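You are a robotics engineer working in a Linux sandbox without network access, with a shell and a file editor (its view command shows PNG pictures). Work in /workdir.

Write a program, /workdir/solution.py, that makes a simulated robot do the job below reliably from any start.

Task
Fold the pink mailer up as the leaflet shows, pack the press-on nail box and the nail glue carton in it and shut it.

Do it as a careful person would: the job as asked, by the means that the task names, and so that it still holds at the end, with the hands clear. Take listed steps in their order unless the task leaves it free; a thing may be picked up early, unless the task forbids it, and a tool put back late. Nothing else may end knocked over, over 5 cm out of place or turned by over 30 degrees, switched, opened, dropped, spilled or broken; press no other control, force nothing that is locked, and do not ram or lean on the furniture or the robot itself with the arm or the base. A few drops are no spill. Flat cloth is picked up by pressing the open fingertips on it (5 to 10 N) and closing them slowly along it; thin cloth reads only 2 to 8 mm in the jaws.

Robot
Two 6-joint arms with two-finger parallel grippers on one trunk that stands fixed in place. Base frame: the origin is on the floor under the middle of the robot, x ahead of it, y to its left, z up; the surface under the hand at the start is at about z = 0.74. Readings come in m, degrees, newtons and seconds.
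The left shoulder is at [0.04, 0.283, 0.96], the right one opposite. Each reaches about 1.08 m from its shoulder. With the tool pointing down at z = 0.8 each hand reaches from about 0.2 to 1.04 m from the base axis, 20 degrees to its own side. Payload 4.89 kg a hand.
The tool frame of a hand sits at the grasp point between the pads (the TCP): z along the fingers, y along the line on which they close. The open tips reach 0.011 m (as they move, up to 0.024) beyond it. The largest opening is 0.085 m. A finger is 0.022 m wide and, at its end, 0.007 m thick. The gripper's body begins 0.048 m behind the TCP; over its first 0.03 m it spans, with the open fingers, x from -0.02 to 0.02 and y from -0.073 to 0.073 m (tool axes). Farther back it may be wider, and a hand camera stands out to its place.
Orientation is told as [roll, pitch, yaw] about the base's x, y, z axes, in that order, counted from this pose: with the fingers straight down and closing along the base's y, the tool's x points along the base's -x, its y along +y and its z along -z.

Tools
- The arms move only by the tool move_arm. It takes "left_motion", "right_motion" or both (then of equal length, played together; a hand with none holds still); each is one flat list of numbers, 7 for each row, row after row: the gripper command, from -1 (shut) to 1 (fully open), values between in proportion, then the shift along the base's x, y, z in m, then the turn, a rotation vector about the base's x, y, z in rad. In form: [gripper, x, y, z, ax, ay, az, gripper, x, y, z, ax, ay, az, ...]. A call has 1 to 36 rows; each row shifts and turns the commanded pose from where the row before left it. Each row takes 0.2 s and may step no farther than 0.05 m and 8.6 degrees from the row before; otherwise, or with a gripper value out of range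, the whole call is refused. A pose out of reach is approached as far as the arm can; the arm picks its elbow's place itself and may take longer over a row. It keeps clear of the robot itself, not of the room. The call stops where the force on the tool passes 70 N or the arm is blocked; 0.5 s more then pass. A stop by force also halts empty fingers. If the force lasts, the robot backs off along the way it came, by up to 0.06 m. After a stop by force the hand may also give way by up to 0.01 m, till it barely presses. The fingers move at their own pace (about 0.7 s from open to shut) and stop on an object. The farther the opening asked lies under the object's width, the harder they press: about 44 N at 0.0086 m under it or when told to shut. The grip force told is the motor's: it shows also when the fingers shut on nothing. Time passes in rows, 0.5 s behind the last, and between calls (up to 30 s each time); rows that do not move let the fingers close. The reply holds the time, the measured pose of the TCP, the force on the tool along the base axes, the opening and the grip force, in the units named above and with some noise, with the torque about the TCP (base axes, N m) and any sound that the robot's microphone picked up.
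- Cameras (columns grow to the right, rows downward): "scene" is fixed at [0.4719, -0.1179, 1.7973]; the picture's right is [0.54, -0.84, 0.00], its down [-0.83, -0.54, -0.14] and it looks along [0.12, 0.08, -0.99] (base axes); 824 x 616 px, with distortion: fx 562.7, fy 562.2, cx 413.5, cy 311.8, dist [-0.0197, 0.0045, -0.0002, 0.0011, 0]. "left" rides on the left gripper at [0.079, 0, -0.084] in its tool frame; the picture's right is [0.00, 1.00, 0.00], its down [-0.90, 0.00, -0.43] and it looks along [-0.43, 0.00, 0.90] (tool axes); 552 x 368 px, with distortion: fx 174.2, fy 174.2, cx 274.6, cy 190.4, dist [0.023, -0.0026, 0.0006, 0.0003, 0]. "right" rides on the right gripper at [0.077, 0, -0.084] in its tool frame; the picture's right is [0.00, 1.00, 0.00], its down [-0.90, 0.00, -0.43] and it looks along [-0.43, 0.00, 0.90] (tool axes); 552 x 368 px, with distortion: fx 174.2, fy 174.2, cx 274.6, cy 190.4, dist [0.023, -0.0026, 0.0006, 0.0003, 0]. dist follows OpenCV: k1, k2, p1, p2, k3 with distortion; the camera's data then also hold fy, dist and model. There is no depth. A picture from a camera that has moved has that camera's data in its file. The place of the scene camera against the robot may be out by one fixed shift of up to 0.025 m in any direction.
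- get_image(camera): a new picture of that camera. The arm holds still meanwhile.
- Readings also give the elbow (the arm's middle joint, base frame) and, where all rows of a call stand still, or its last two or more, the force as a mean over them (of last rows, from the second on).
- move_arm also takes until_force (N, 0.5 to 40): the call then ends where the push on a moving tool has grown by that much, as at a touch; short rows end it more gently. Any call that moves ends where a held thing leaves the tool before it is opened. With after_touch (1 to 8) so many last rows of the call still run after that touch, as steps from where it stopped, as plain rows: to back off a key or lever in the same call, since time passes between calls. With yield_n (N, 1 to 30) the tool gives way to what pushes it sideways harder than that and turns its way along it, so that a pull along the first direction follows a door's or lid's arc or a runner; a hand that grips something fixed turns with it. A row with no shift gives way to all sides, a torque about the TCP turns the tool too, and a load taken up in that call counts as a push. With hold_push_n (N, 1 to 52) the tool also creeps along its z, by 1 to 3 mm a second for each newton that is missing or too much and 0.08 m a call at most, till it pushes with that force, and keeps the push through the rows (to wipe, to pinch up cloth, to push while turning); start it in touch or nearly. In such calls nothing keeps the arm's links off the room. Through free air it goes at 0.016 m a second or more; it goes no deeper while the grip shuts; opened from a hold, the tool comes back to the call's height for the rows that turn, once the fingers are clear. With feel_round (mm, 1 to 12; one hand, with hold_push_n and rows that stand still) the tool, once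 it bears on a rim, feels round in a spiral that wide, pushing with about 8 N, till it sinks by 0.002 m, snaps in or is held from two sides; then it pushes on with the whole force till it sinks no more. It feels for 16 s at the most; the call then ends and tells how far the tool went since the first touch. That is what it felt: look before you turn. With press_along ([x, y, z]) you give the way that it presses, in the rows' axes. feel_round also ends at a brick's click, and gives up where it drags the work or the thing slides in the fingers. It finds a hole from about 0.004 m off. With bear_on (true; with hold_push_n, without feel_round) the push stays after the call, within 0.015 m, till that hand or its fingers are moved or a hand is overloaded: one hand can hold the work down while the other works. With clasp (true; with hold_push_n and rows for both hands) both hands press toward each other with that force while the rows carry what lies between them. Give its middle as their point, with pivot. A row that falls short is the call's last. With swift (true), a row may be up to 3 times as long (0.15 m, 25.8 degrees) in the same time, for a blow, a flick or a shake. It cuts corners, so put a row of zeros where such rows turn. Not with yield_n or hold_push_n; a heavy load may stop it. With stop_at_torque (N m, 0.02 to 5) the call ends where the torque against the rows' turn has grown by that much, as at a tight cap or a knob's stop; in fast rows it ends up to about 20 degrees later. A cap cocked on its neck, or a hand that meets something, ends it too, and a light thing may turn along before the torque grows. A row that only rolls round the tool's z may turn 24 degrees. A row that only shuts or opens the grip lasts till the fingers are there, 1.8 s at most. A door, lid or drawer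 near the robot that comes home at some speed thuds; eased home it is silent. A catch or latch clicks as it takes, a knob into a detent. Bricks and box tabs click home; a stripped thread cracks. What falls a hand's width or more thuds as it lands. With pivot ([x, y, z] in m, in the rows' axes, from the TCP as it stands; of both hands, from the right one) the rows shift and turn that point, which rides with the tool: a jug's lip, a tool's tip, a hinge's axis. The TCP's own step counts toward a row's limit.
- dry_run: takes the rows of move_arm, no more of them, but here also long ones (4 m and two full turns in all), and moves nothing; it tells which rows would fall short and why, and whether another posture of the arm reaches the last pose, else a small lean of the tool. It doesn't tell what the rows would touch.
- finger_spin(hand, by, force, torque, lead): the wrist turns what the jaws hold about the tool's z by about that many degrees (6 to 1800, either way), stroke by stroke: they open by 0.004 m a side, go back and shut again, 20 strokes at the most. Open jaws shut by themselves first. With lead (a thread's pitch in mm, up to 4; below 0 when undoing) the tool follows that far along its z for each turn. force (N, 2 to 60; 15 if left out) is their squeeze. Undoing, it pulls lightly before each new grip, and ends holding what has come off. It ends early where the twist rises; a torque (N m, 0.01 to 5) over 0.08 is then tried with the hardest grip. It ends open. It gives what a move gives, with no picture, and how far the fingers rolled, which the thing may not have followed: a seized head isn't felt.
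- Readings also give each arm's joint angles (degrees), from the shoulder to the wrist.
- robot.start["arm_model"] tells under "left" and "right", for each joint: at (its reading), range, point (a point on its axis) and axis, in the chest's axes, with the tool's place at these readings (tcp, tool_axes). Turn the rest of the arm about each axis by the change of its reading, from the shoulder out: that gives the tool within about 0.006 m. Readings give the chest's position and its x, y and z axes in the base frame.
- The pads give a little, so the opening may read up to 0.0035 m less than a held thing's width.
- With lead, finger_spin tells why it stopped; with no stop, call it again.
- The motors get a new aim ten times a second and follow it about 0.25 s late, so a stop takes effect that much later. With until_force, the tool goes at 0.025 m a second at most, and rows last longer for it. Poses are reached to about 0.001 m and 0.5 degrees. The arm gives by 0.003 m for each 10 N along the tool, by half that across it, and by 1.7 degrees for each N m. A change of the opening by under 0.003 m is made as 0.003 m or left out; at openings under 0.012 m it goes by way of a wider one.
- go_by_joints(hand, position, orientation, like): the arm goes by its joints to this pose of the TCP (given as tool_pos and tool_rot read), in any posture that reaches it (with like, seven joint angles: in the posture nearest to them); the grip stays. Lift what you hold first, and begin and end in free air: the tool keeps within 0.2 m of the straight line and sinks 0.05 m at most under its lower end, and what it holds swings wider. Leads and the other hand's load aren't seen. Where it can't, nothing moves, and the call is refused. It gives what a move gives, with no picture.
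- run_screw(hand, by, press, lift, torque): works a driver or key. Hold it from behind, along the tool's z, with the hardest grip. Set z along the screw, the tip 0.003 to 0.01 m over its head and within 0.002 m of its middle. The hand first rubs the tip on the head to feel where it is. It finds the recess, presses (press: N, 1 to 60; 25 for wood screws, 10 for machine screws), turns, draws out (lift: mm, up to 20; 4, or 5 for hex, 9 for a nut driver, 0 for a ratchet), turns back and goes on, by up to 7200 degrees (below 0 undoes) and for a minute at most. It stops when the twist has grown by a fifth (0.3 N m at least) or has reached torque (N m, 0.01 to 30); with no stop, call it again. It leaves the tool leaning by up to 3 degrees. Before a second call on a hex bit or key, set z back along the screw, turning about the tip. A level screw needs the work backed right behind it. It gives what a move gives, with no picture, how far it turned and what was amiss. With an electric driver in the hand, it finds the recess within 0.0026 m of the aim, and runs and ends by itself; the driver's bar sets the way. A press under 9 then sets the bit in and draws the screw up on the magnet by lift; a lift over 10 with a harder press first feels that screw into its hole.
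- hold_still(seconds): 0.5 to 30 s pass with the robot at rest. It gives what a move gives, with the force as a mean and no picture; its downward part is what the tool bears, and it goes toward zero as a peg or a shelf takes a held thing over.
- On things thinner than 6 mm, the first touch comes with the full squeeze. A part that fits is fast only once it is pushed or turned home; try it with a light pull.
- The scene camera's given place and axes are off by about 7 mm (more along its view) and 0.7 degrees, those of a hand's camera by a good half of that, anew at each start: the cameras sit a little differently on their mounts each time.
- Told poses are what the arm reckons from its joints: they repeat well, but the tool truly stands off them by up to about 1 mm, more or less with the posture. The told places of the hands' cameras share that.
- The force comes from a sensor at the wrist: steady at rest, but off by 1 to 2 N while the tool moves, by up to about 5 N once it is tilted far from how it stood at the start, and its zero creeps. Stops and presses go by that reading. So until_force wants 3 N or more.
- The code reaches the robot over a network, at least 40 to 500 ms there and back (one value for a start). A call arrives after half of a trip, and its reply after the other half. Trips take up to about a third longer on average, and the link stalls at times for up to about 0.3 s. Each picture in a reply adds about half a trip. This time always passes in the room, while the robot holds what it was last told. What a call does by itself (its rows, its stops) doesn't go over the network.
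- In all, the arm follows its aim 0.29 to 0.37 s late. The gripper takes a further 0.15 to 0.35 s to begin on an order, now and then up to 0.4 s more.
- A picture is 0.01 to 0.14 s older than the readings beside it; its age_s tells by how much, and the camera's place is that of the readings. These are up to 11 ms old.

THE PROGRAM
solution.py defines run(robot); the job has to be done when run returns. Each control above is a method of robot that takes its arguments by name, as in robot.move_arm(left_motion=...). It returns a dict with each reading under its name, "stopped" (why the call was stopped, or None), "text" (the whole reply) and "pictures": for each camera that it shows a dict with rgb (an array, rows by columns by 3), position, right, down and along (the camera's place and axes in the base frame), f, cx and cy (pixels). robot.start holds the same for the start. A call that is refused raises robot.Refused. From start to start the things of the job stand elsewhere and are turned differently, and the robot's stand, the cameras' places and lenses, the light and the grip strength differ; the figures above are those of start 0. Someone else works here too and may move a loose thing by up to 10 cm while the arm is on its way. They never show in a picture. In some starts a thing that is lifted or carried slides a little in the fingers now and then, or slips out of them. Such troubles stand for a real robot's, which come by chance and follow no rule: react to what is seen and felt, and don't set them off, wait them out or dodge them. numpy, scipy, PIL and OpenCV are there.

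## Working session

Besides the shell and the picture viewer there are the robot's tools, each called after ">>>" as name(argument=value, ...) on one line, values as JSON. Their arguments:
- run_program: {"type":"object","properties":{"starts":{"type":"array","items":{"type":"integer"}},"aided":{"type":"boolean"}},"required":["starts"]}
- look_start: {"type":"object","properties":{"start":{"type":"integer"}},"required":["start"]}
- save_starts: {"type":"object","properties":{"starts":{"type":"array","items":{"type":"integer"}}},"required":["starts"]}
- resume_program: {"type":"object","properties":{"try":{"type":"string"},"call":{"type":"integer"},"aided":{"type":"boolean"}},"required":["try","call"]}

Start 0 reads:
time: 0.0
left_tool_pos: [0.597, 0.208, 0.9832]
left_tool_rot: [0.0, 0.0, 0.1]
left_wrist_force: [0.0, 0.0, 0.0]
left_torque: [0.0, 0.0, 0.0]
left_opening: 0.0851
left_grasp_force: 0.1
left_joint angles: [8.1, 13.5, 0.0, 98.8, 112.2, 90.0, 8.2]
left_elbow: [0.1572, 0.3992, 1.373]
right_tool_pos: [0.6358, -0.3517, 1.0409]
right_tool_rot: [0.0, 0.0, 0.0]
right_wrist_force: [0.0, 0.0, 0.0]
right_torque: [0.0, 0.0, 0.0]
right_opening: 0.0851
right_grasp_force: 0.1
right_joint angles: [-6.6, 11.3, 0.0, 92.5, 103.9, 90.0, -6.6]
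right_elbow: [0.144, -0.4231, 1.3769]
chest position: [-0.0001, -0.0, 0.96]
chest axes: [[1.0, 0.0004, 0.0], [-0.0004, 1.0, 0.0], [0.0, 0.0, 1.0]]
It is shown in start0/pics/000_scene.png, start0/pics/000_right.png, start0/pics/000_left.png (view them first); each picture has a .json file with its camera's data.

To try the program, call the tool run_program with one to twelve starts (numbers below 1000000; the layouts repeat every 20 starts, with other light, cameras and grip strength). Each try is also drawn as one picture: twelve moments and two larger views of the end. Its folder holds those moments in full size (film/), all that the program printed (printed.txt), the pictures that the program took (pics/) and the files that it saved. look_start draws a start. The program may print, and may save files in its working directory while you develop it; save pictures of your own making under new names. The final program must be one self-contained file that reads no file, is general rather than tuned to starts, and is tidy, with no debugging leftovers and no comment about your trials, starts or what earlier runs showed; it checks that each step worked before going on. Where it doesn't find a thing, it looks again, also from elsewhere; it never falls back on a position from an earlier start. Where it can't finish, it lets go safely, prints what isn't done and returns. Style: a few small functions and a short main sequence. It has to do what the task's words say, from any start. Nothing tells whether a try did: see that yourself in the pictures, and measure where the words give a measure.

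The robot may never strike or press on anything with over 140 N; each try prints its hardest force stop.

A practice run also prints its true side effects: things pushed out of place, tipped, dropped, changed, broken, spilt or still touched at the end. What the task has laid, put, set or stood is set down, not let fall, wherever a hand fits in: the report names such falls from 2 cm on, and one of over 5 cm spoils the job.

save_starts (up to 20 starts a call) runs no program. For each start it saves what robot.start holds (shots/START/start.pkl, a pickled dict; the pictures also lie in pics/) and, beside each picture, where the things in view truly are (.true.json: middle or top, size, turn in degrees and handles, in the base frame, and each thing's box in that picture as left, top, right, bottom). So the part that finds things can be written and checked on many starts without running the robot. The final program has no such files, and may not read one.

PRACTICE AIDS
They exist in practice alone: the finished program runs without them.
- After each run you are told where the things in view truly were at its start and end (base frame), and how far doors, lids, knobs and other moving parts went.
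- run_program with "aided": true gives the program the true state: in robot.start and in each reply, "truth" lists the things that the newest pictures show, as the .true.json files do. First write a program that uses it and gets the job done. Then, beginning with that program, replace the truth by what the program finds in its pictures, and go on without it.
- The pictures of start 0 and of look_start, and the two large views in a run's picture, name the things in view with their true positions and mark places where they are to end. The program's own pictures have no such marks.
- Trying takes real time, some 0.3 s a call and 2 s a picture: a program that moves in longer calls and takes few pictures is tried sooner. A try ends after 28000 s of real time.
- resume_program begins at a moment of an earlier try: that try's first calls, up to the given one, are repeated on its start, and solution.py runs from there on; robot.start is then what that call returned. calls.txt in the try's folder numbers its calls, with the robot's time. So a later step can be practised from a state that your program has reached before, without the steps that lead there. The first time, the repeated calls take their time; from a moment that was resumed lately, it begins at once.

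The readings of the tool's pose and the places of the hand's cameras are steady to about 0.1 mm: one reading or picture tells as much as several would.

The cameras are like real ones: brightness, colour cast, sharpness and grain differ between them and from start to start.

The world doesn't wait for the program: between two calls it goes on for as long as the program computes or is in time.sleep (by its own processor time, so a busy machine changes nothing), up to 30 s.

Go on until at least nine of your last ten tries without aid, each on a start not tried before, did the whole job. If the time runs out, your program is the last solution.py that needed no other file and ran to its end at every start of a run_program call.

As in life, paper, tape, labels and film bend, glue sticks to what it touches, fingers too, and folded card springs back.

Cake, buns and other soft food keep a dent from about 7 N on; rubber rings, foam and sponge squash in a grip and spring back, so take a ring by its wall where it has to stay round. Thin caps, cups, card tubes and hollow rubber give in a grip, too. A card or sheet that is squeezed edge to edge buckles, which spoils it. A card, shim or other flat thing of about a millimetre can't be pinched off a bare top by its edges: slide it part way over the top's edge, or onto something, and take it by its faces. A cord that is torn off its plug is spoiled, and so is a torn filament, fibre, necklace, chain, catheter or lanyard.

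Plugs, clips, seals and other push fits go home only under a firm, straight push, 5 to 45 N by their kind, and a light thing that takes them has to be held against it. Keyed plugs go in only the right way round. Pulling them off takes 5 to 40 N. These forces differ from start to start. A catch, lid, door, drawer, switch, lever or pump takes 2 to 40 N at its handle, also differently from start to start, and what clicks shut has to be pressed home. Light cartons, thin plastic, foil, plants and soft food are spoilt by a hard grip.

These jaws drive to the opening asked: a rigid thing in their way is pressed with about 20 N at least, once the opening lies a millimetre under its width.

```bash
cd /workdir; ls -laR . | head -50; cat start0/pics/*.json; nproc; free -g; python3 --version
```

```text
.:
total 16
drwxr-xr-x  4 agent agent 4096 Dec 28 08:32 .
drwxr-xr-x 22 root  root  4096 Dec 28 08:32 ..
drwxr-xr-x  2 agent agent 4096 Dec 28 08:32 pics
drwxr-xr-x  3 agent agent 4096 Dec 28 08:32 start0

./pics:
total 8
drwxr-xr-x 2 agent agent 4096 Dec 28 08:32 .
drwxr-xr-x 4 agent agent 4096 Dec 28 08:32 ..

./start0:
total 12
drwxr-xr-x 3 agent agent 4096 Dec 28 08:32 .
drwxr-xr-x 4 agent agent 4096 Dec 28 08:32 ..
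drwxr-xr-x 2 agent agent 4096 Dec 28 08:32 pics

./start0/pics:
total 1364
drwxr-xr-x 2 agent agent   4096 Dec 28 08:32 .
drwxr-xr-x 3 agent agent   4096 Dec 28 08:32 ..
-rw-r--r-- 1 agent agent    274 Jan  1  1970 000_left.json
-rw-r--r-- 1 agent agent 305021 Jan  1  1970 000_left.png
-rw-r--r-- 1 agent agent    274 Jan  1  1970 000_right.json
-rw-r--r-- 1 agent agent 261838 Jan  1  1970 000_right.png
-rw-r--r-- 1 agent agent    276 Jan  1  1970 000_scene.json
-rw-r--r-- 1 agent agent 803014 Jan  1  1970 000_scene.png
{"position": [0.5195, 0.2078, 1.0678], "right": [-0.0002, 1.0, -0.0007], "down": [0.9022, 0.0005, 0.4313], "along": [0.4313, -0.0006, -0.9022], "f": 174.2, "cx": 274.6, "cy": 190.4, "fy": 174.2, "dist": [0.023, -0.0026, 0.0006, 0.0003, 0], "model": "radial", "age_s": 0.119}{"position": [0.5594, -0.3529, 1.1246], "right": [0.001, 1.0, -0.0005], "down": [0.9022, -0.0008, 0.4313], "along": [0.4313, -0.0008, -0.9022], "f": 174.2, "cx": 274.6, "cy": 190.4, "fy": 174.2, "dist": [0.023, -0.0026, 0.0006, 0.0003, 0], "model": "radial", "age_s": 0.117}{"position": [0.4719, -0.1179, 1.7973], "right": [0.5443, -0.8389, 0.0], "down": [-0.8307, -0.539, -0.139], "along": [0.1166, 0.0757, -0.9903], "f": 562.7, "cx": 413.5, "cy": 311.8, "fy": 562.2, "dist": [-0.0197, 0.0045, -0.0002, 0.0011, 0], "model": "radial", "age_s": 0.137}2
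               total        used        free      shared  buff/cache   available
Mem:               3           0           3           0           0           3
Swap:              0           0           0
Python 3.13.15
```

View /workdir/start0/pics/000_scene.png

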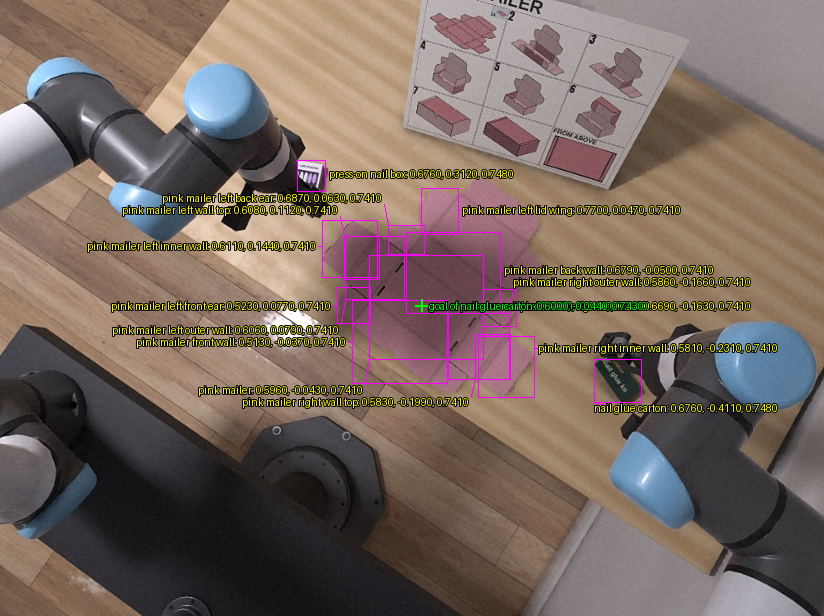

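View /workdir/start0/pics/000_right.png

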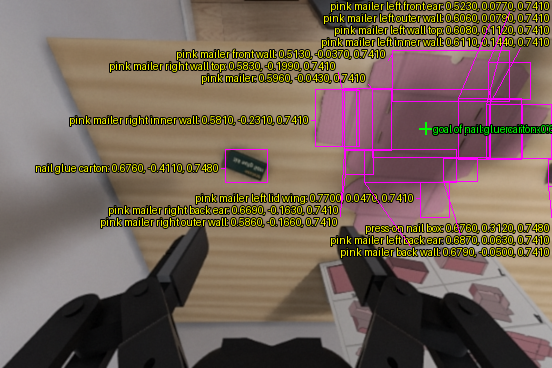

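View /workdir/start0/pics/000_left.png

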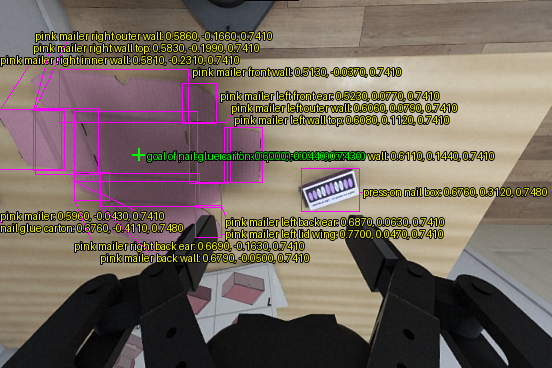

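>>> save_starts(starts=[0,1,2,3,4,5,6,7,8,9,10,11,12,13,14,15,16,17,18,19])

```text
shots/0: start.pkl, pics/000_scene.true.json, pics/000_right.true.json, pics/000_left.true.json
shots/1: start.pkl, pics/000_scene.true.json, pics/000_right.true.json, pics/000_left.true.json
shots/2: start.pkl, pics/000_scene.true.json, pics/000_right.true.json, pics/000_left.true.json
shots/3: start.pkl, pics/000_scene.true.json, pics/000_right.true.json, pics/000_left.true.json
shots/4: start.pkl, pics/000_scene.true.json, pics/000_right.true.json, pics/000_left.true.json
shots/5: start.pkl, pics/000_scene.true.json, pics/000_right.true.json, pics/000_left.true.json
shots/6: start.pkl, pics/000_scene.true.json, pics/000_right.true.json, pics/000_left.true.json
shots/7: start.pkl, pics/000_scene.true.json, pics/000_right.true.json, pics/000_left.true.json
shots/8: start.pkl, pics/000_scene.true.json, pics/000_right.true.json, pics/000_left.true.json
shots/9: start.pkl, pics/000_scene.true.json, pics/000_right.true.json, pics/000_left.true.json
shots/10: start.pkl, pics/000_scene.true.json, pics/000_right.true.json, pics/000_left.true.json
shots/11: start.pkl, pics/000_scene.true.json, pics/000_right.true.json, pics/000_left.true.json
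shots/12: start.pkl, pics/000_scene.true.json, pics/000_right.true.json, pics/000_left.true.json
shots/13: start.pkl, pics/000_scene.true.json, pics/000_right.true.json, pics/000_left.true.json
shots/14: start.pkl, pics/000_scene.true.json, pics/000_right.true.json, pics/000_left.true.json
shots/15: start.pkl, pics/000_scene.true.json, pics/000_right.true.json, pics/000_left.true.json
shots/16: start.pkl, pics/000_scene.true.json, pics/000_right.true.json, pics/000_left.true.json
shots/17: start.pkl, pics/000_scene.true.json, pics/000_right.true.json, pics/000_left.true.json
shots/18: start.pkl, pics/000_scene.true.json, pics/000_right.true.json, pics/000_left.true.json
shots/19: start.pkl, pics/000_scene.true.json, pics/000_right.true.json, pics/000_left.true.json
```

```bash
cd /workdir; ls shots/0 shots/0/pics; cat shots/0/pics/000_scene.true.json; echo; python3 -c "
import pickle
d=pickle.load(open('shots/0/start.pkl','rb'))
for k,v in d.items():
    if k=='pictures':
        for c,p in v.items(): print(c,{a:(b if a!='rgb' else b.shape) for a,b in p.items()})
    else: print(k,':',v)
"; pip list 2>/dev/null
```

```text
shots/0:
pics
start.pkl

shots/0/pics:
000_left.json
000_left.png
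000_left.true.json
000_right.json
000_right.png
000_right.true.json
000_scene.json
000_scene.png
000_scene.true.json
{"time_s": 0.0, "things": [{"name": "pink mailer", "centre": [0.596, -0.043, 0.741], "size": [0.186, 0.108, 0.003], "yaw": -95.0, "tilt": 0, "foot_top_z": [0.74, 0.743], "box": [369, 255, 483, 359]}, {"name": "press-on nail box", "centre": [0.676, 0.312, 0.748], "size": [0.1, 0.054, 0.017], "yaw": 112.0, "tilt": 0, "foot_top_z": [0.74, 0.757], "box": [297, 160, 325, 191]}, {"name": "pink mailer inside", "top": [0.6, -0.044, 0.743], "size": [0.142, 0.081], "yaw": -95.0}, {"name": "nail glue carton", "centre": [0.676, -0.411, 0.748], "size": [0.085, 0.04, 0.017], "yaw": -113.0, "tilt": 0, "foot_top_z": [0.74, 0.757], "box": [594, 359, 641, 402]}, {"name": "pink mailer left inner wall", "centre": [0.611, 0.144, 0.741], "handles": [[0.613, 0.165, 0.741]], "moves": "turns", "axis": [1.0, -0.08, 0.0], "pivot": [0.609, 0.115, 0.741], "now": 0.0, "shut_open": [90.0, 0.0], "box": [322, 220, 377, 277]}, {"name": "pink mailer left wall top", "centre": [0.608, 0.112, 0.741], "moves": "turns", "axis": [1.0, -0.08, 0.0], "pivot": [0.608, 0.109, 0.741], "now": 0.0, "shut_open": [90.0, 0.0], "box": [344, 236, 379, 279]}, {"name": "pink mailer left outer wall", "centre": [0.606, 0.079, 0.741], "moves": "turns", "axis": [1.0, -0.08, 0.0], "pivot": [0.603, 0.05, 0.741], "now": -0.0, "shut_open": [90.0, 0.0], "box": [345, 236, 404, 299]}, {"name": "pink mailer left front ear", "centre": [0.523, 0.077, 0.741], "handles": [[0.528, 0.095, 0.741]], "moves": "turns", "axis": [1.0, -0.08, 0.0], "pivot": [0.519, 0.053, 0.741], "now": -0.0, "shut_open": [90.0, 0.0], "box": [337, 287, 370, 323]}, {"name": "pink mailer left back ear", "centre": [0.687, 0.063, 0.741], "handles": [[0.684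, 0.082, 0.741]], "moves": "turns", "axis": [1.0, -0.08, 0.0], "pivot": [0.687, 0.04, 0.741], "now": 0.0, "shut_open": [90.0, 0.0], "box": [388, 225, 424, 254]}, {"name": "pink mailer right inner wall", "centre": [0.581, -0.231, 0.741], "handles": [[0.579, -0.252, 0.741]], "moves": "turns", "axis": [-1.0, 0.08, 0.0], "pivot": [0.583, -0.202, 0.741], "now": 0.0, "shut_open": [90.0, 0.0], "box": [478, 336, 534, 397]}, {"name": "pink mailer left lid wing", "centre": [0.77, 0.047, 0.741], "handles": [[0.782, 0.066, 0.741]], "moves": "turns", "axis": [1.0, -0.08, 0.0], "pivot": [0.766, 0.025, 0.741], "now": 0.0, "shut_open": [90.0, 0.0], "box": [421, 188, 458, 234]}, {"name": "pink mailer right wall top", "centre": [0.583, -0.199, 0.741], "moves": "turns", "axis": [-1.0, 0.08, 0.0], "pivot": [0.584, -0.195, 0.741], "now": 0.0, "shut_open": [90.0, 0.0], "box": [475, 334, 510, 379]}, {"name": "pink mailer front wall", "centre": [0.513, -0.037, 0.741], "moves": "turns", "axis": [0.08, 1.0, 0.0], "pivot": [0.542, -0.039, 0.741], "now": 0.0, "shut_open": [90.0, 0.0], "box": [352, 300, 447, 383]}, {"name": "pink mailer right back ear", "centre": [0.669, -0.163, 0.741], "handles": [[0.663, -0.181, 0.741]], "moves": "turns", "axis": [-1.0, 0.08, 0.0], "pivot": [0.673, -0.14, 0.741], "now": 0.0, "shut_open": [90.0, 0.0], "box": [483, 289, 516, 326]}, {"name": "pink mailer right outer wall", "centre": [0.586, -0.166, 0.741], "moves": "turns", "axis": [-1.0, 0.08, 0.0], "pivot": [0.588, -0.136, 0.741], "now": -0.0, "shut_open": [90.0, 0.0], "box": [448, 313, 509, 379]}, {"name": "pink mailer back wall", "centre": [0.679, -0.05, 0.741], "moves": "turns", "axis": [-0.08, -1.0, 0.0], "pivot": [0.65, -0.048, 0.741], "now": -0.0, "shut_open": [90.0, 0.0], "box": [406, 232, 500, 313]}]}
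stopped : None
text : time: 0.0
left_tool_pos: [0.597, 0.208, 0.9832]
left_tool_rot: [0.0, 0.0, 0.1]
left_wrist_force: [0.0, 0.0, 0.0]
left_torque: [0.0, 0.0, 0.0]
left_opening: 0.0851
left_grasp_force: 0.1
left_joint angles: [8.1, 13.5, 0.0, 98.8, 112.2, 90.0, 8.2]
left_elbow: [0.1572, 0.3992, 1.373]
right_tool_pos: [0.6358, -0.3517, 1.0409]
right_tool_rot: [0.0, 0.0, 0.0]
right_wrist_force: [0.0, 0.0, 0.0]
right_torque: [0.0, 0.0, 0.0]
right_opening: 0.0851
right_grasp_force: 0.1
right_joint angles: [-6.6, 11.3, 0.0, 92.5, 103.9, 90.0, -6.6]
right_elbow: [0.144, -0.4231, 1.3769]
chest position: [-0.0001, -0.0, 0.96]
chest axes: [[1.0, 0.0004, 0.0], [-0.0004, 1.0, 0.0], [0.0, 0.0, 1.0]]
time : 0.0
left_tool_pos : [0.597, 0.208, 0.9832]
left_tool_rot : [0.0, 0.0, 0.1]
left_wrist_force : [0.0, 0.0, 0.0]
left_torque : [0.0, 0.0, 0.0]
left_opening : 0.0851
left_grasp_force : 0.1
left_joint angles : [8.1, 13.5, 0.0, 98.8, 112.2, 90.0, 8.2]
left_elbow : [0.1572, 0.3992, 1.373]
right_tool_pos : [0.6358, -0.3517, 1.0409]
right_tool_rot : [0.0, 0.0, 0.0]
right_wrist_force : [0.0, 0.0, 0.0]
right_torque : [0.0, 0.0, 0.0]
right_opening : 0.0851
right_grasp_force : 0.1
right_joint angles : [-6.6, 11.3, 0.0, 92.5, 103.9, 90.0, -6.6]
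right_elbow : [0.144, -0.4231, 1.3769]
chest position : [-0.0001, -0.0, 0.96]
chest axes : [[1.0, 0.0004, 0.0], [-0.0004, 1.0, 0.0], [0.0, 0.0, 1.0]]
scene {'position': array([ 0.4719, -0.1179,  1.7973]), 'right': array([ 0.5443, -0.8389,  0.    ]), 'down': array([-0.8307, -0.539 , -0.139 ]), 'along': array([ 0.1166,  0.0757, -0.9903]), 'f': 562.7, 'cx': 413.5, 'cy': 311.8, 'fy': 562.2, 'dist': array([-0.0197,  0.0045, -0.0002,  0.0011,  0.    ]), 'model': 'radial', 'age_s': 0.137, 'rgb': (616, 824, 3)}
right {'position': array([ 0.5594, -0.3529,  1.1246]), 'right': array([ 1.e-03,  1.e+00, -5.e-04]), 'down': array([ 9.022e-01, -8.000e-04,  4.313e-01]), 'along': array([ 4.313e-01, -8.000e-04, -9.022e-01]), 'f': 174.2, 'cx': 274.6, 'cy': 190.4, 'fy': 174.2, 'dist': array([ 0.023 , -0.0026,  0.0006,  0.0003,  0.    ]), 'model': 'radial', 'age_s': 0.117, 'rgb': (368, 552, 3)}
left {'position': array([0.5195, 0.2078, 1.0678]), 'right': array([-2.e-04,  1.e+00, -7.e-04]), 'down': array([9.022e-01, 5.000e-04, 4.313e-01]), 'along': array([ 4.313e-01, -6.000e-04, -9.022e-01]), 'f': 174.2, 'cx': 274.6, 'cy': 190.4, 'fy': 174.2, 'dist': array([ 0.023 , -0.0026,  0.0006,  0.0003,  0.    ]), 'model': 'radial', 'age_s': 0.119, 'rgb': (368, 552, 3)}
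arm_model : {'left': {'at': [8.15, 13.45, 0.0, 98.77, 112.25, 89.98, 8.2], 'range': [[-170.0, 170.0], [-95.0, 112.0], [0.0, 0.0], [2.0, 164.0], [-66.0, 273.0], [-170.0, 170.0], [-175.0, 175.0]], 'point': [[0.06, 0.42, 0.0], [0.0404, 0.2834, 0.0], [0.0404, 0.2834, 0.0], [0.1569, 0.3991, 0.4133], [0.5161, 0.3476, 0.2651], [0.4981, 0.2219, 0.2651], [0.5972, 0.2077, 0.1651]], 'axis': [[0.0, 0.0, -1.0], [0.1417, 0.9899, 0.0], [0.0, 0.0, 0.0], [0.1417, 0.9899, 0.0], [-0.1417, -0.9899, 0.0], [0.9899, -0.1417, 0.0005], [-0.0004, 0.0005, 1.0]], 'slides': [False, False, False, False, False, False, False], 'tcp': [0.5972, 0.2076, 0.0231], 'tool_axes': [[-1.0, -0.0009, -0.0004], [-0.0009, 1.0, -0.0005], [0.0004, -0.0005, -1.0]]}, 'right': {'at': [-6.62, 11.32, 0.0, 92.53, 103.87, 90.01, -6.61], 'range': [[-170.0, 170.0], [-95.0, 112.0], [0.0, 0.0], [2.0, 164.0], [-66.0, 273.0], [-170.0, 170.0], [-175.0, 175.0]], 'point': [[0.06, -0.42, 0.0], [0.0759, -0.2829, 0.0], [0.0759, -0.2829, 0.0], [0.1437, -0.4227, 0.4167], [0.5218, -0.4665, 0.3229], [0.5364, -0.3404, 0.3229], [0.6358, -0.3519, 0.2229]], 'axis': [[0.0, 0.0, 1.0], [0.1153, 0.9933, 0.0], [0.0, 0.0, 0.0], [0.1153, 0.9933, 0.0], [-0.1153, -0.9933, 0.0], [-0.9933, 0.1153, -0.0003], [0.0003, -0.0002, -1.0]], 'slides': [False, False, False, False, False, False, False], 'tcp': [0.6358, -0.3519, 0.0809], 'tool_axes': [[-1.0, 0.0002, -0.0003], [0.0002, 1.0, -0.0002], [0.0003, -0.0002, -1.0]]}}
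```

View /workdir/shots/0/pics/000_scene.png

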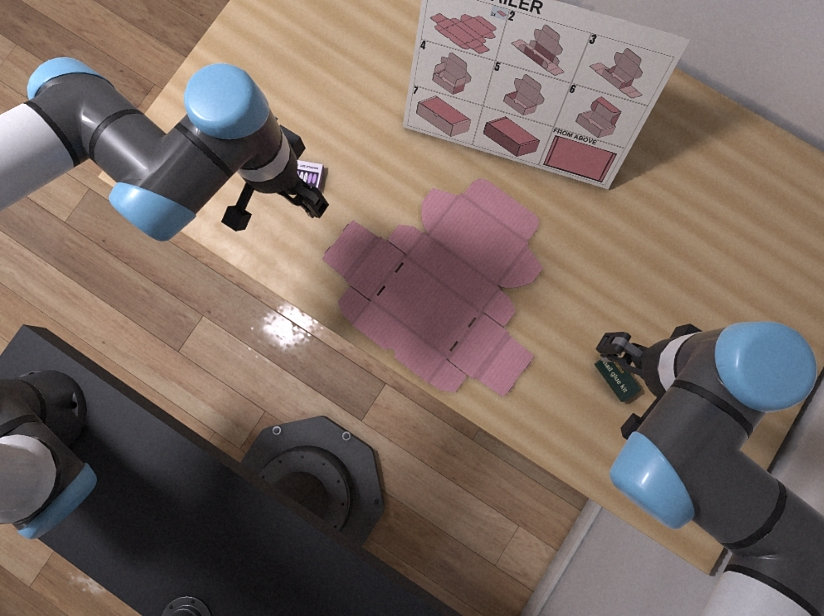

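```bash
cd /workdir; mkdir -p view; python3 -c "
from PIL import Image
im=Image.open('shots/0/pics/000_scene.png')
im.crop((395,0,700,200)).resize((1525,1000),Image.LANCZOS).save('view/leaf.png')
im.crop((310,170,560,410)).resize((1250,1200),Image.LANCZOS).save('view/blank.png')
W=Image.new('RGB',(412*5,308*4))
for i in range(20):
    W.paste(Image.open(f'shots/{i}/pics/000_scene.png').resize((412,308)),((i%5)*412,(i//5)*308))
W.save('view/all.png')
"; python3 -c "import scipy,cv2,numpy;print(scipy.__version__,cv2.__version__,numpy.__version__)"; python3 -c "import mujoco"; python3 -c "import matplotlib"
```

```text
1.16.1 4.12.0 2.3.5Traceback (most recent call last):
  File "<string>", line 1, in <module>
    import matplotlib
ModuleNotFoundError: No module named 'matplotlib'
```

View /workdir/view/leaf.png

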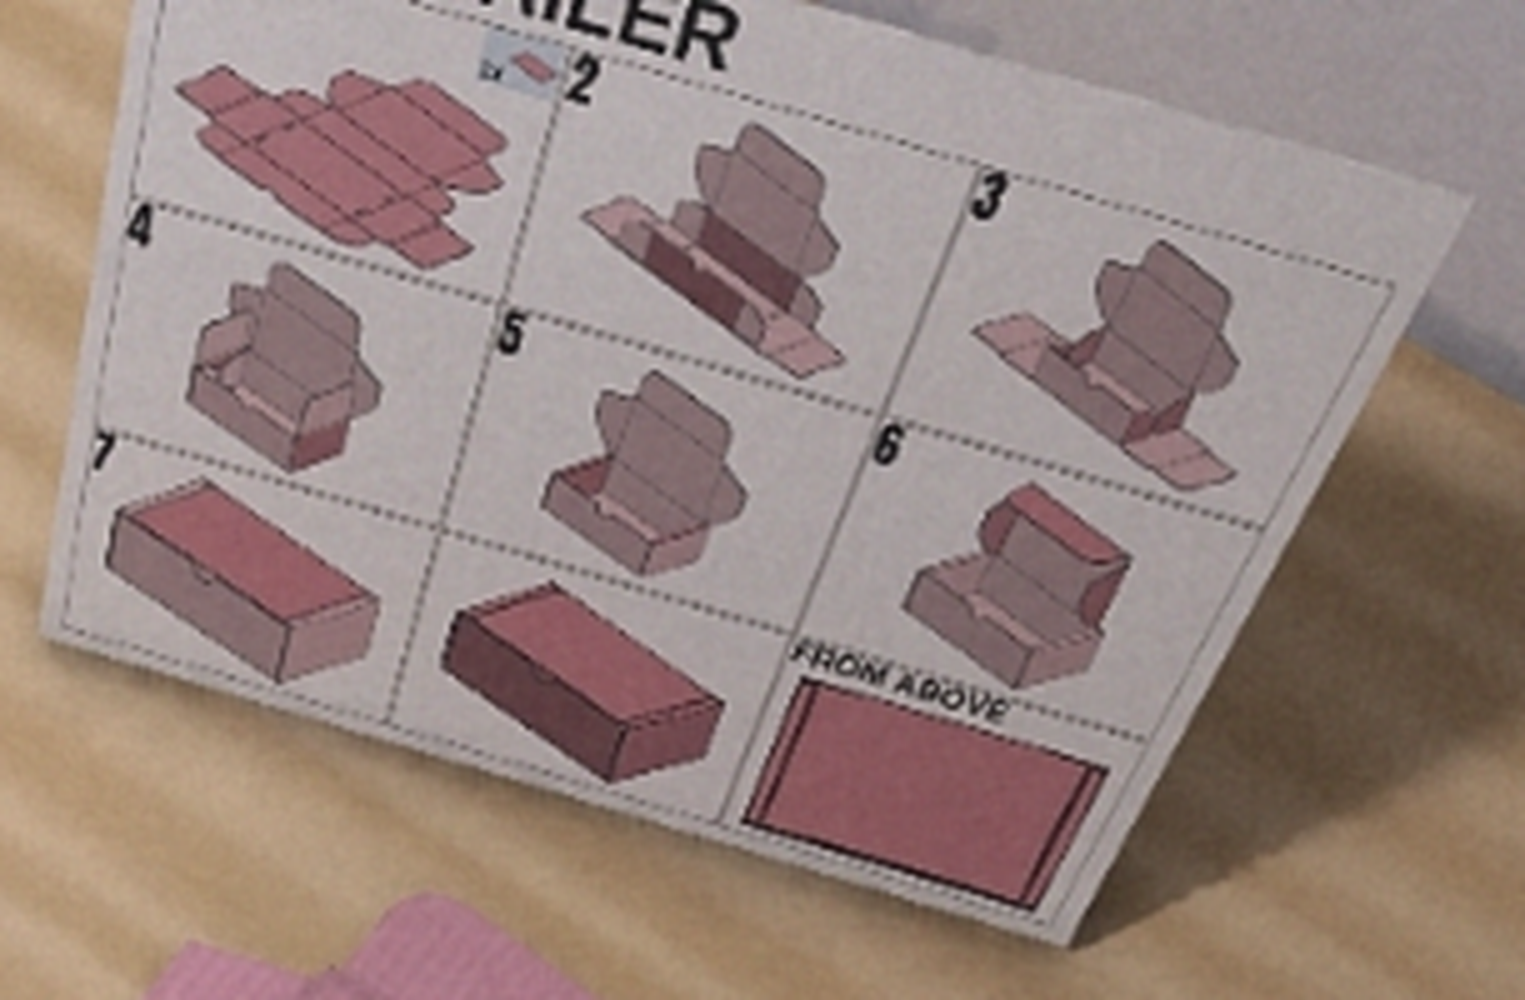

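View /workdir/view/blank.png

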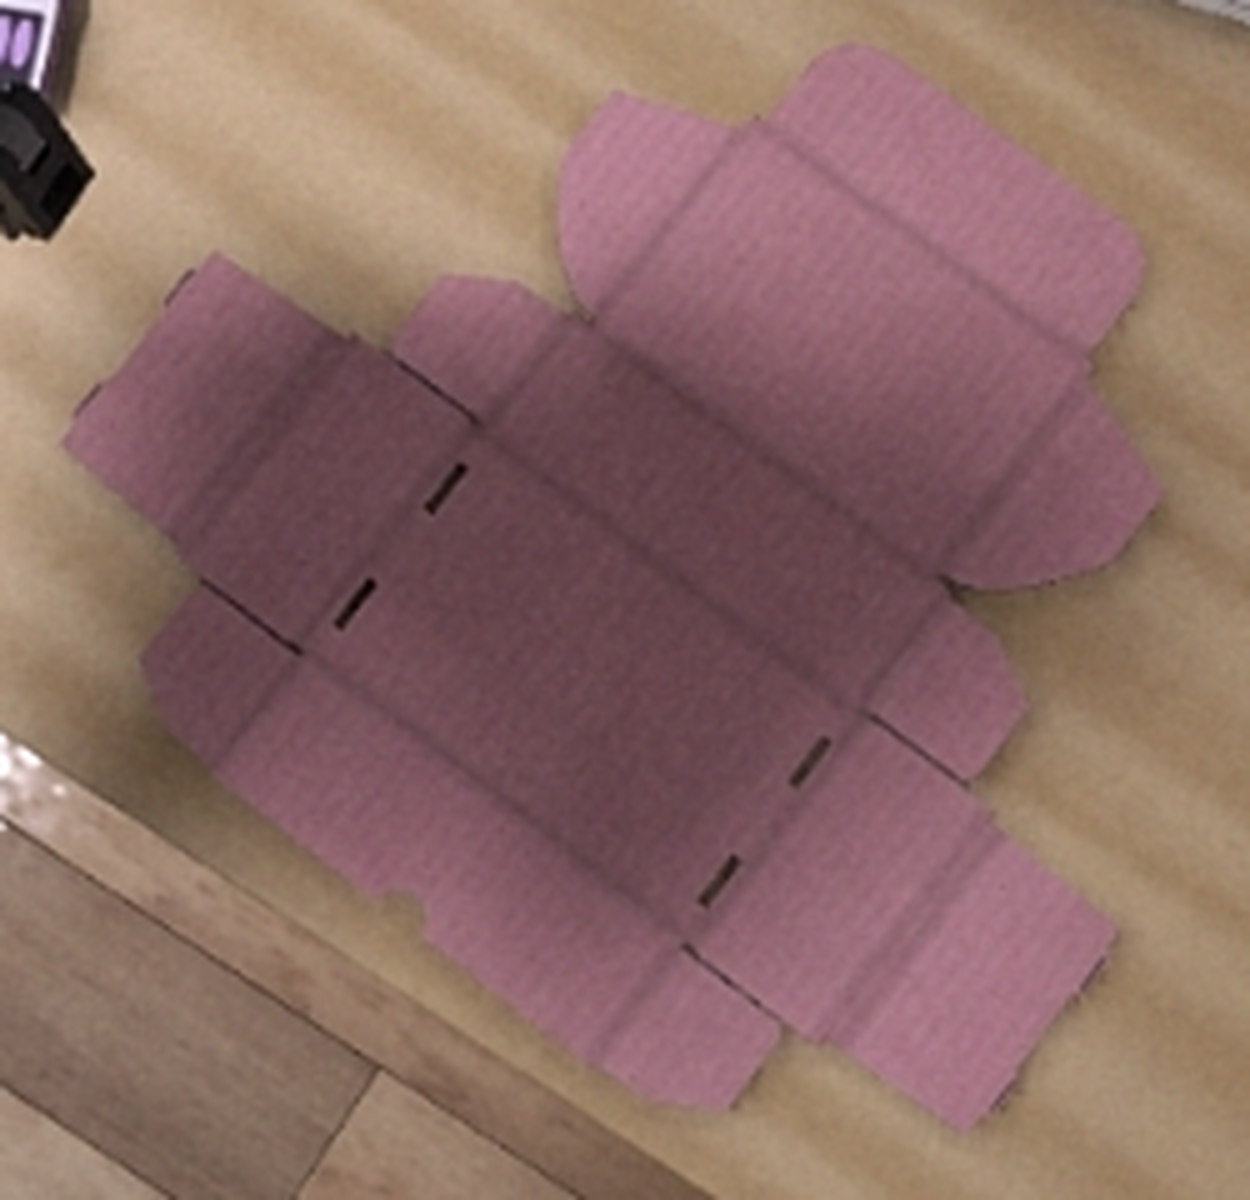

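View /workdir/view/all.png

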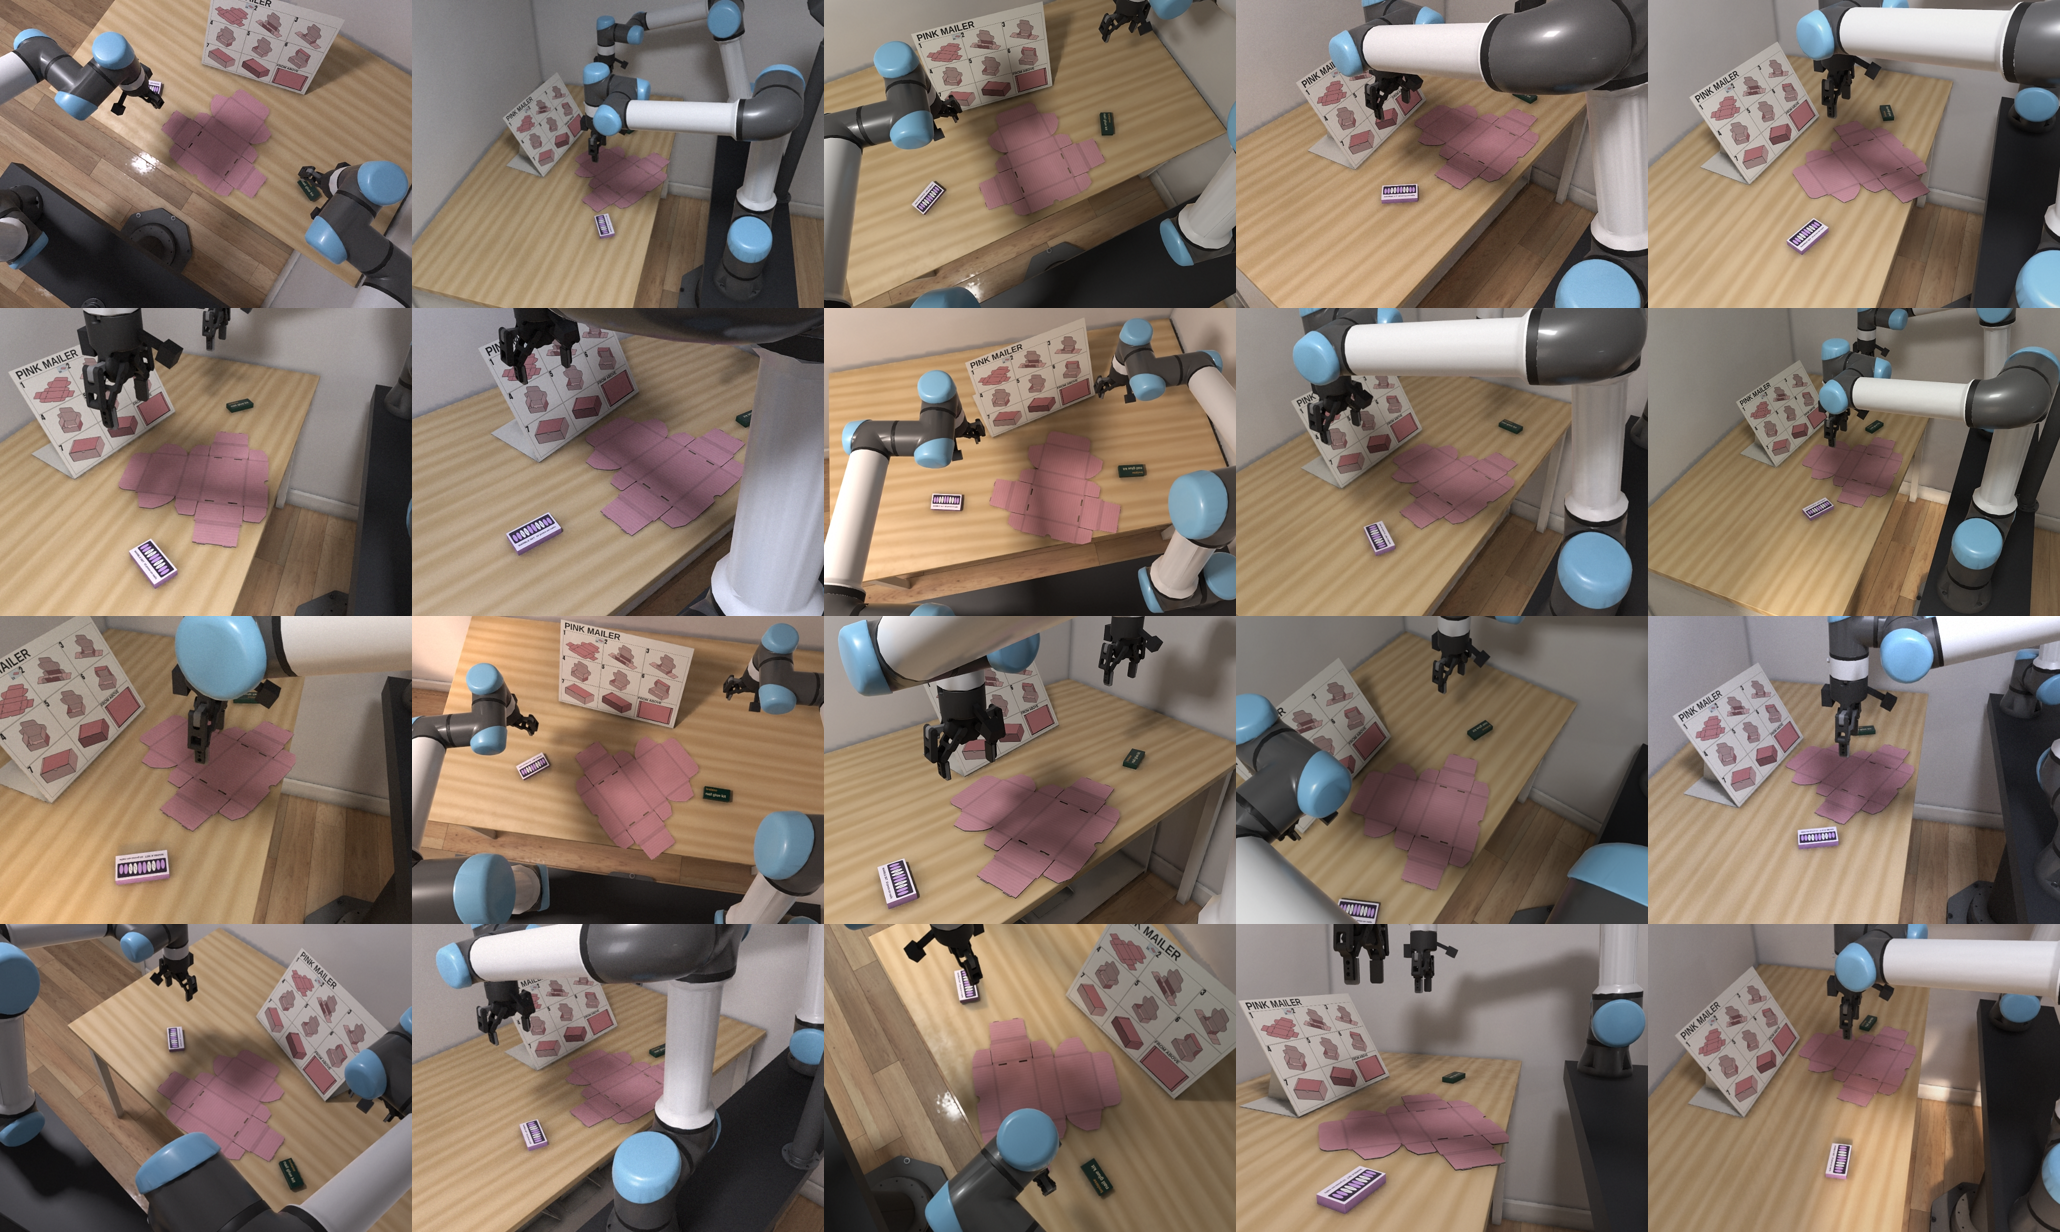

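```bash
cd /workdir; python3 -c "import mujoco; print(mujoco.__version__)"; python3 - <<'E'
import json,pickle,numpy as np
np.set_printoptions(precision=3,suppress=True,linewidth=200)
for i in range(20):
    T={}
    for c in ['scene','left','right']:
        for t in json.load(open(f'shots/{i}/pics/000_{c}.true.json'))['things']: T[t['name']]=t
    d=pickle.load(open(f'shots/{i}/start.pkl','rb'))
    s=''
    for n in ['pink mailer','press-on nail box','nail glue carton']:
        t=T.get(n)
        s+=f" | {t['centre']} {t['size']} {t['yaw']}" if t else ' | none'
    print(i,s,d['pictures']['scene']['position'])
    if i==0: names=set(T)
    names|=set(T)
print(names)
E
```

```text
3.10.0
0  | [0.596, -0.043, 0.741] [0.186, 0.108, 0.003] -95.0 | [0.676, 0.312, 0.748] [0.1, 0.054, 0.017] 112.0 | [0.676, -0.411, 0.748] [0.085, 0.04, 0.017] -113.0 [ 0.472 -0.118  1.797]
1  | [0.506, -0.013, 0.741] [0.186, 0.108, 0.003] -122.0 | [0.533, 0.261, 0.748] [0.1, 0.054, 0.017] -61.0 | [0.573, -0.377, 0.748] [0.085, 0.04, 0.017] 63.0 [0.243 1.206 1.887]
2  | [0.451, -0.05, 0.741] [0.186, 0.108, 0.003] -92.0 | [0.53, 0.334, 0.748] [0.1, 0.054, 0.017] 118.0 | [0.519, -0.338, 0.748] [0.085, 0.04, 0.017] 156.0 [0.214 0.11  1.73 ]
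3  | [0.555, -0.053, 0.741] [0.186, 0.108, 0.003] -91.0 | [0.632, 0.286, 0.748] [0.1, 0.054, 0.017] -138.0 | [0.606, -0.356, 0.748] [0.085, 0.04, 0.017] 172.0 [0.034 0.817 1.58 ]
4  | [0.514, -0.122, 0.741] [0.186, 0.108, 0.003] -41.0 | [0.584, 0.261, 0.748] [0.1, 0.054, 0.017] -110.0 | [0.556, -0.378, 0.748] [0.085, 0.04, 0.017] -64.0 [0.226 0.879 1.56 ]
5  | [0.499, 0.055, 0.741] [0.186, 0.108, 0.003] -76.0 | [0.545, 0.36, 0.748] [0.1, 0.054, 0.017] 150.0 | [0.579, -0.315, 0.748] [0.085, 0.04, 0.017] -132.0 [0.267 0.736 1.368]
6  | [0.426, -0.022, 0.741] [0.186, 0.108, 0.003] -86.0 | [0.494, 0.344, 0.748] [0.1, 0.054, 0.017] -94.0 | [0.451, -0.345, 0.748] [0.085, 0.04, 0.017] 81.0 [-0.026  0.554  1.427]
7  | [0.392, -0.058, 0.741] [0.186, 0.108, 0.003] -114.0 | [0.468, 0.3, 0.748] [0.1, 0.054, 0.017] -103.0 | [0.46, -0.342, 0.748] [0.085, 0.04, 0.017] 82.0 [0.045 0.062 2.066]
8  | [0.513, 0.084, 0.741] [0.186, 0.108, 0.003] -103.0 | [0.588, 0.399, 0.748] [0.1, 0.054, 0.017] -31.0 | [0.536, -0.312, 0.748] [0.085, 0.04, 0.017] 171.0 [0.016 0.94  1.564]
9  | [0.503, -0.05, 0.741] [0.186, 0.108, 0.003] -90.0 | [0.596, 0.234, 0.748] [0.1, 0.054, 0.017] 58.0 | [0.575, -0.335, 0.748] [0.085, 0.04, 0.017] -110.0 [0.102 1.151 1.793]
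10  | [0.534, -0.061, 0.741] [0.186, 0.108, 0.003] -112.0 | [0.635, 0.271, 0.748] [0.1, 0.054, 0.017] 26.0 | [0.57, -0.374, 0.748] [0.085, 0.04, 0.017] 16.0 [0.401 0.616 1.381]
11  | [0.421, 0.066, 0.741] [0.186, 0.108, 0.003] -136.0 | [0.488, 0.385, 0.748] [0.1, 0.054, 0.017] 128.0 | [0.473, -0.238, 0.748] [0.085, 0.04, 0.017] -92.0 [0.105 0.05  2.056]
12  | [0.54, 0.089, 0.741] [0.186, 0.108, 0.003] -75.0 | [0.607, 0.443, 0.748] [0.1, 0.054, 0.017] 168.0 | [0.607, -0.286, 0.748] [0.085, 0.04, 0.017] -69.0 [0.024 0.601 1.347]
13  | [0.558, -0.01, 0.741] [0.186, 0.108, 0.003] -73.0 | [0.574, 0.34, 0.748] [0.1, 0.054, 0.017] -151.0 | [0.637, -0.345, 0.748] [0.085, 0.04, 0.017] 73.0 [0.28  0.382 1.605]
14  | [0.563, 0.069, 0.741] [0.186, 0.108, 0.003] -109.0 | [0.64, 0.359, 0.748] [0.1, 0.054, 0.017] 20.0 | [0.63, -0.221, 0.748] [0.085, 0.04, 0.017] -159.0 [0.39  1.068 1.472]
15  | [0.538, -0.01, 0.741] [0.186, 0.108, 0.003] -81.0 | [0.645, 0.308, 0.748] [0.1, 0.054, 0.017] 52.0 | [0.54, -0.301, 0.748] [0.085, 0.04, 0.017] -116.0 [ 0.071 -0.432  1.894]
16  | [0.445, 0.019, 0.741] [0.186, 0.108, 0.003] -96.0 | [0.507, 0.37, 0.748] [0.1, 0.054, 0.017] 158.0 | [0.521, -0.223, 0.748] [0.085, 0.04, 0.017] -101.0 [-0.229  0.792  1.53 ]
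17  | [0.61, 0.026, 0.741] [0.186, 0.108, 0.003] -111.0 | [0.643, 0.384, 0.748] [0.1, 0.054, 0.017] -108.0 | [0.668, -0.264, 0.748] [0.085, 0.04, 0.017] 91.0 [ 0.488 -0.215  1.721]
18  | [0.454, -0.039, 0.741] [0.186, 0.108, 0.003] -58.0 | [0.519, 0.281, 0.748] [0.1, 0.054, 0.017] 77.0 | [0.509, -0.414, 0.748] [0.085, 0.04, 0.017] -106.0 [0.266 0.759 1.066]
19  | [0.512, -0.145, 0.741] [0.186, 0.108, 0.003] -102.0 | [0.543, 0.294, 0.748] [0.1, 0.054, 0.017] 94.0 | [0.578, -0.366, 0.748] [0.085, 0.04, 0.017] -103.0 [0.379 0.945 1.614]
{'pink mailer left front ear', 'nail glue carton', 'pink mailer tuck flap', 'pink mailer right back ear', 'pink mailer right lid wing', 'pink mailer right inner wall', 'pink mailer left outer wall', 'pink mailer right wall top', 'pink mailer right front ear', 'pink mailer right outer wall', 'pink mailer inside', 'pink mailer left lid wing', 'pink mailer', 'pink mailer front wall', 'pink mailer back wall', 'press-on nail box', 'pink mailer lid', 'pink mailer left wall top', 'pink mailer left inner wall', 'pink mailer left back ear', 'leaflet'}
```

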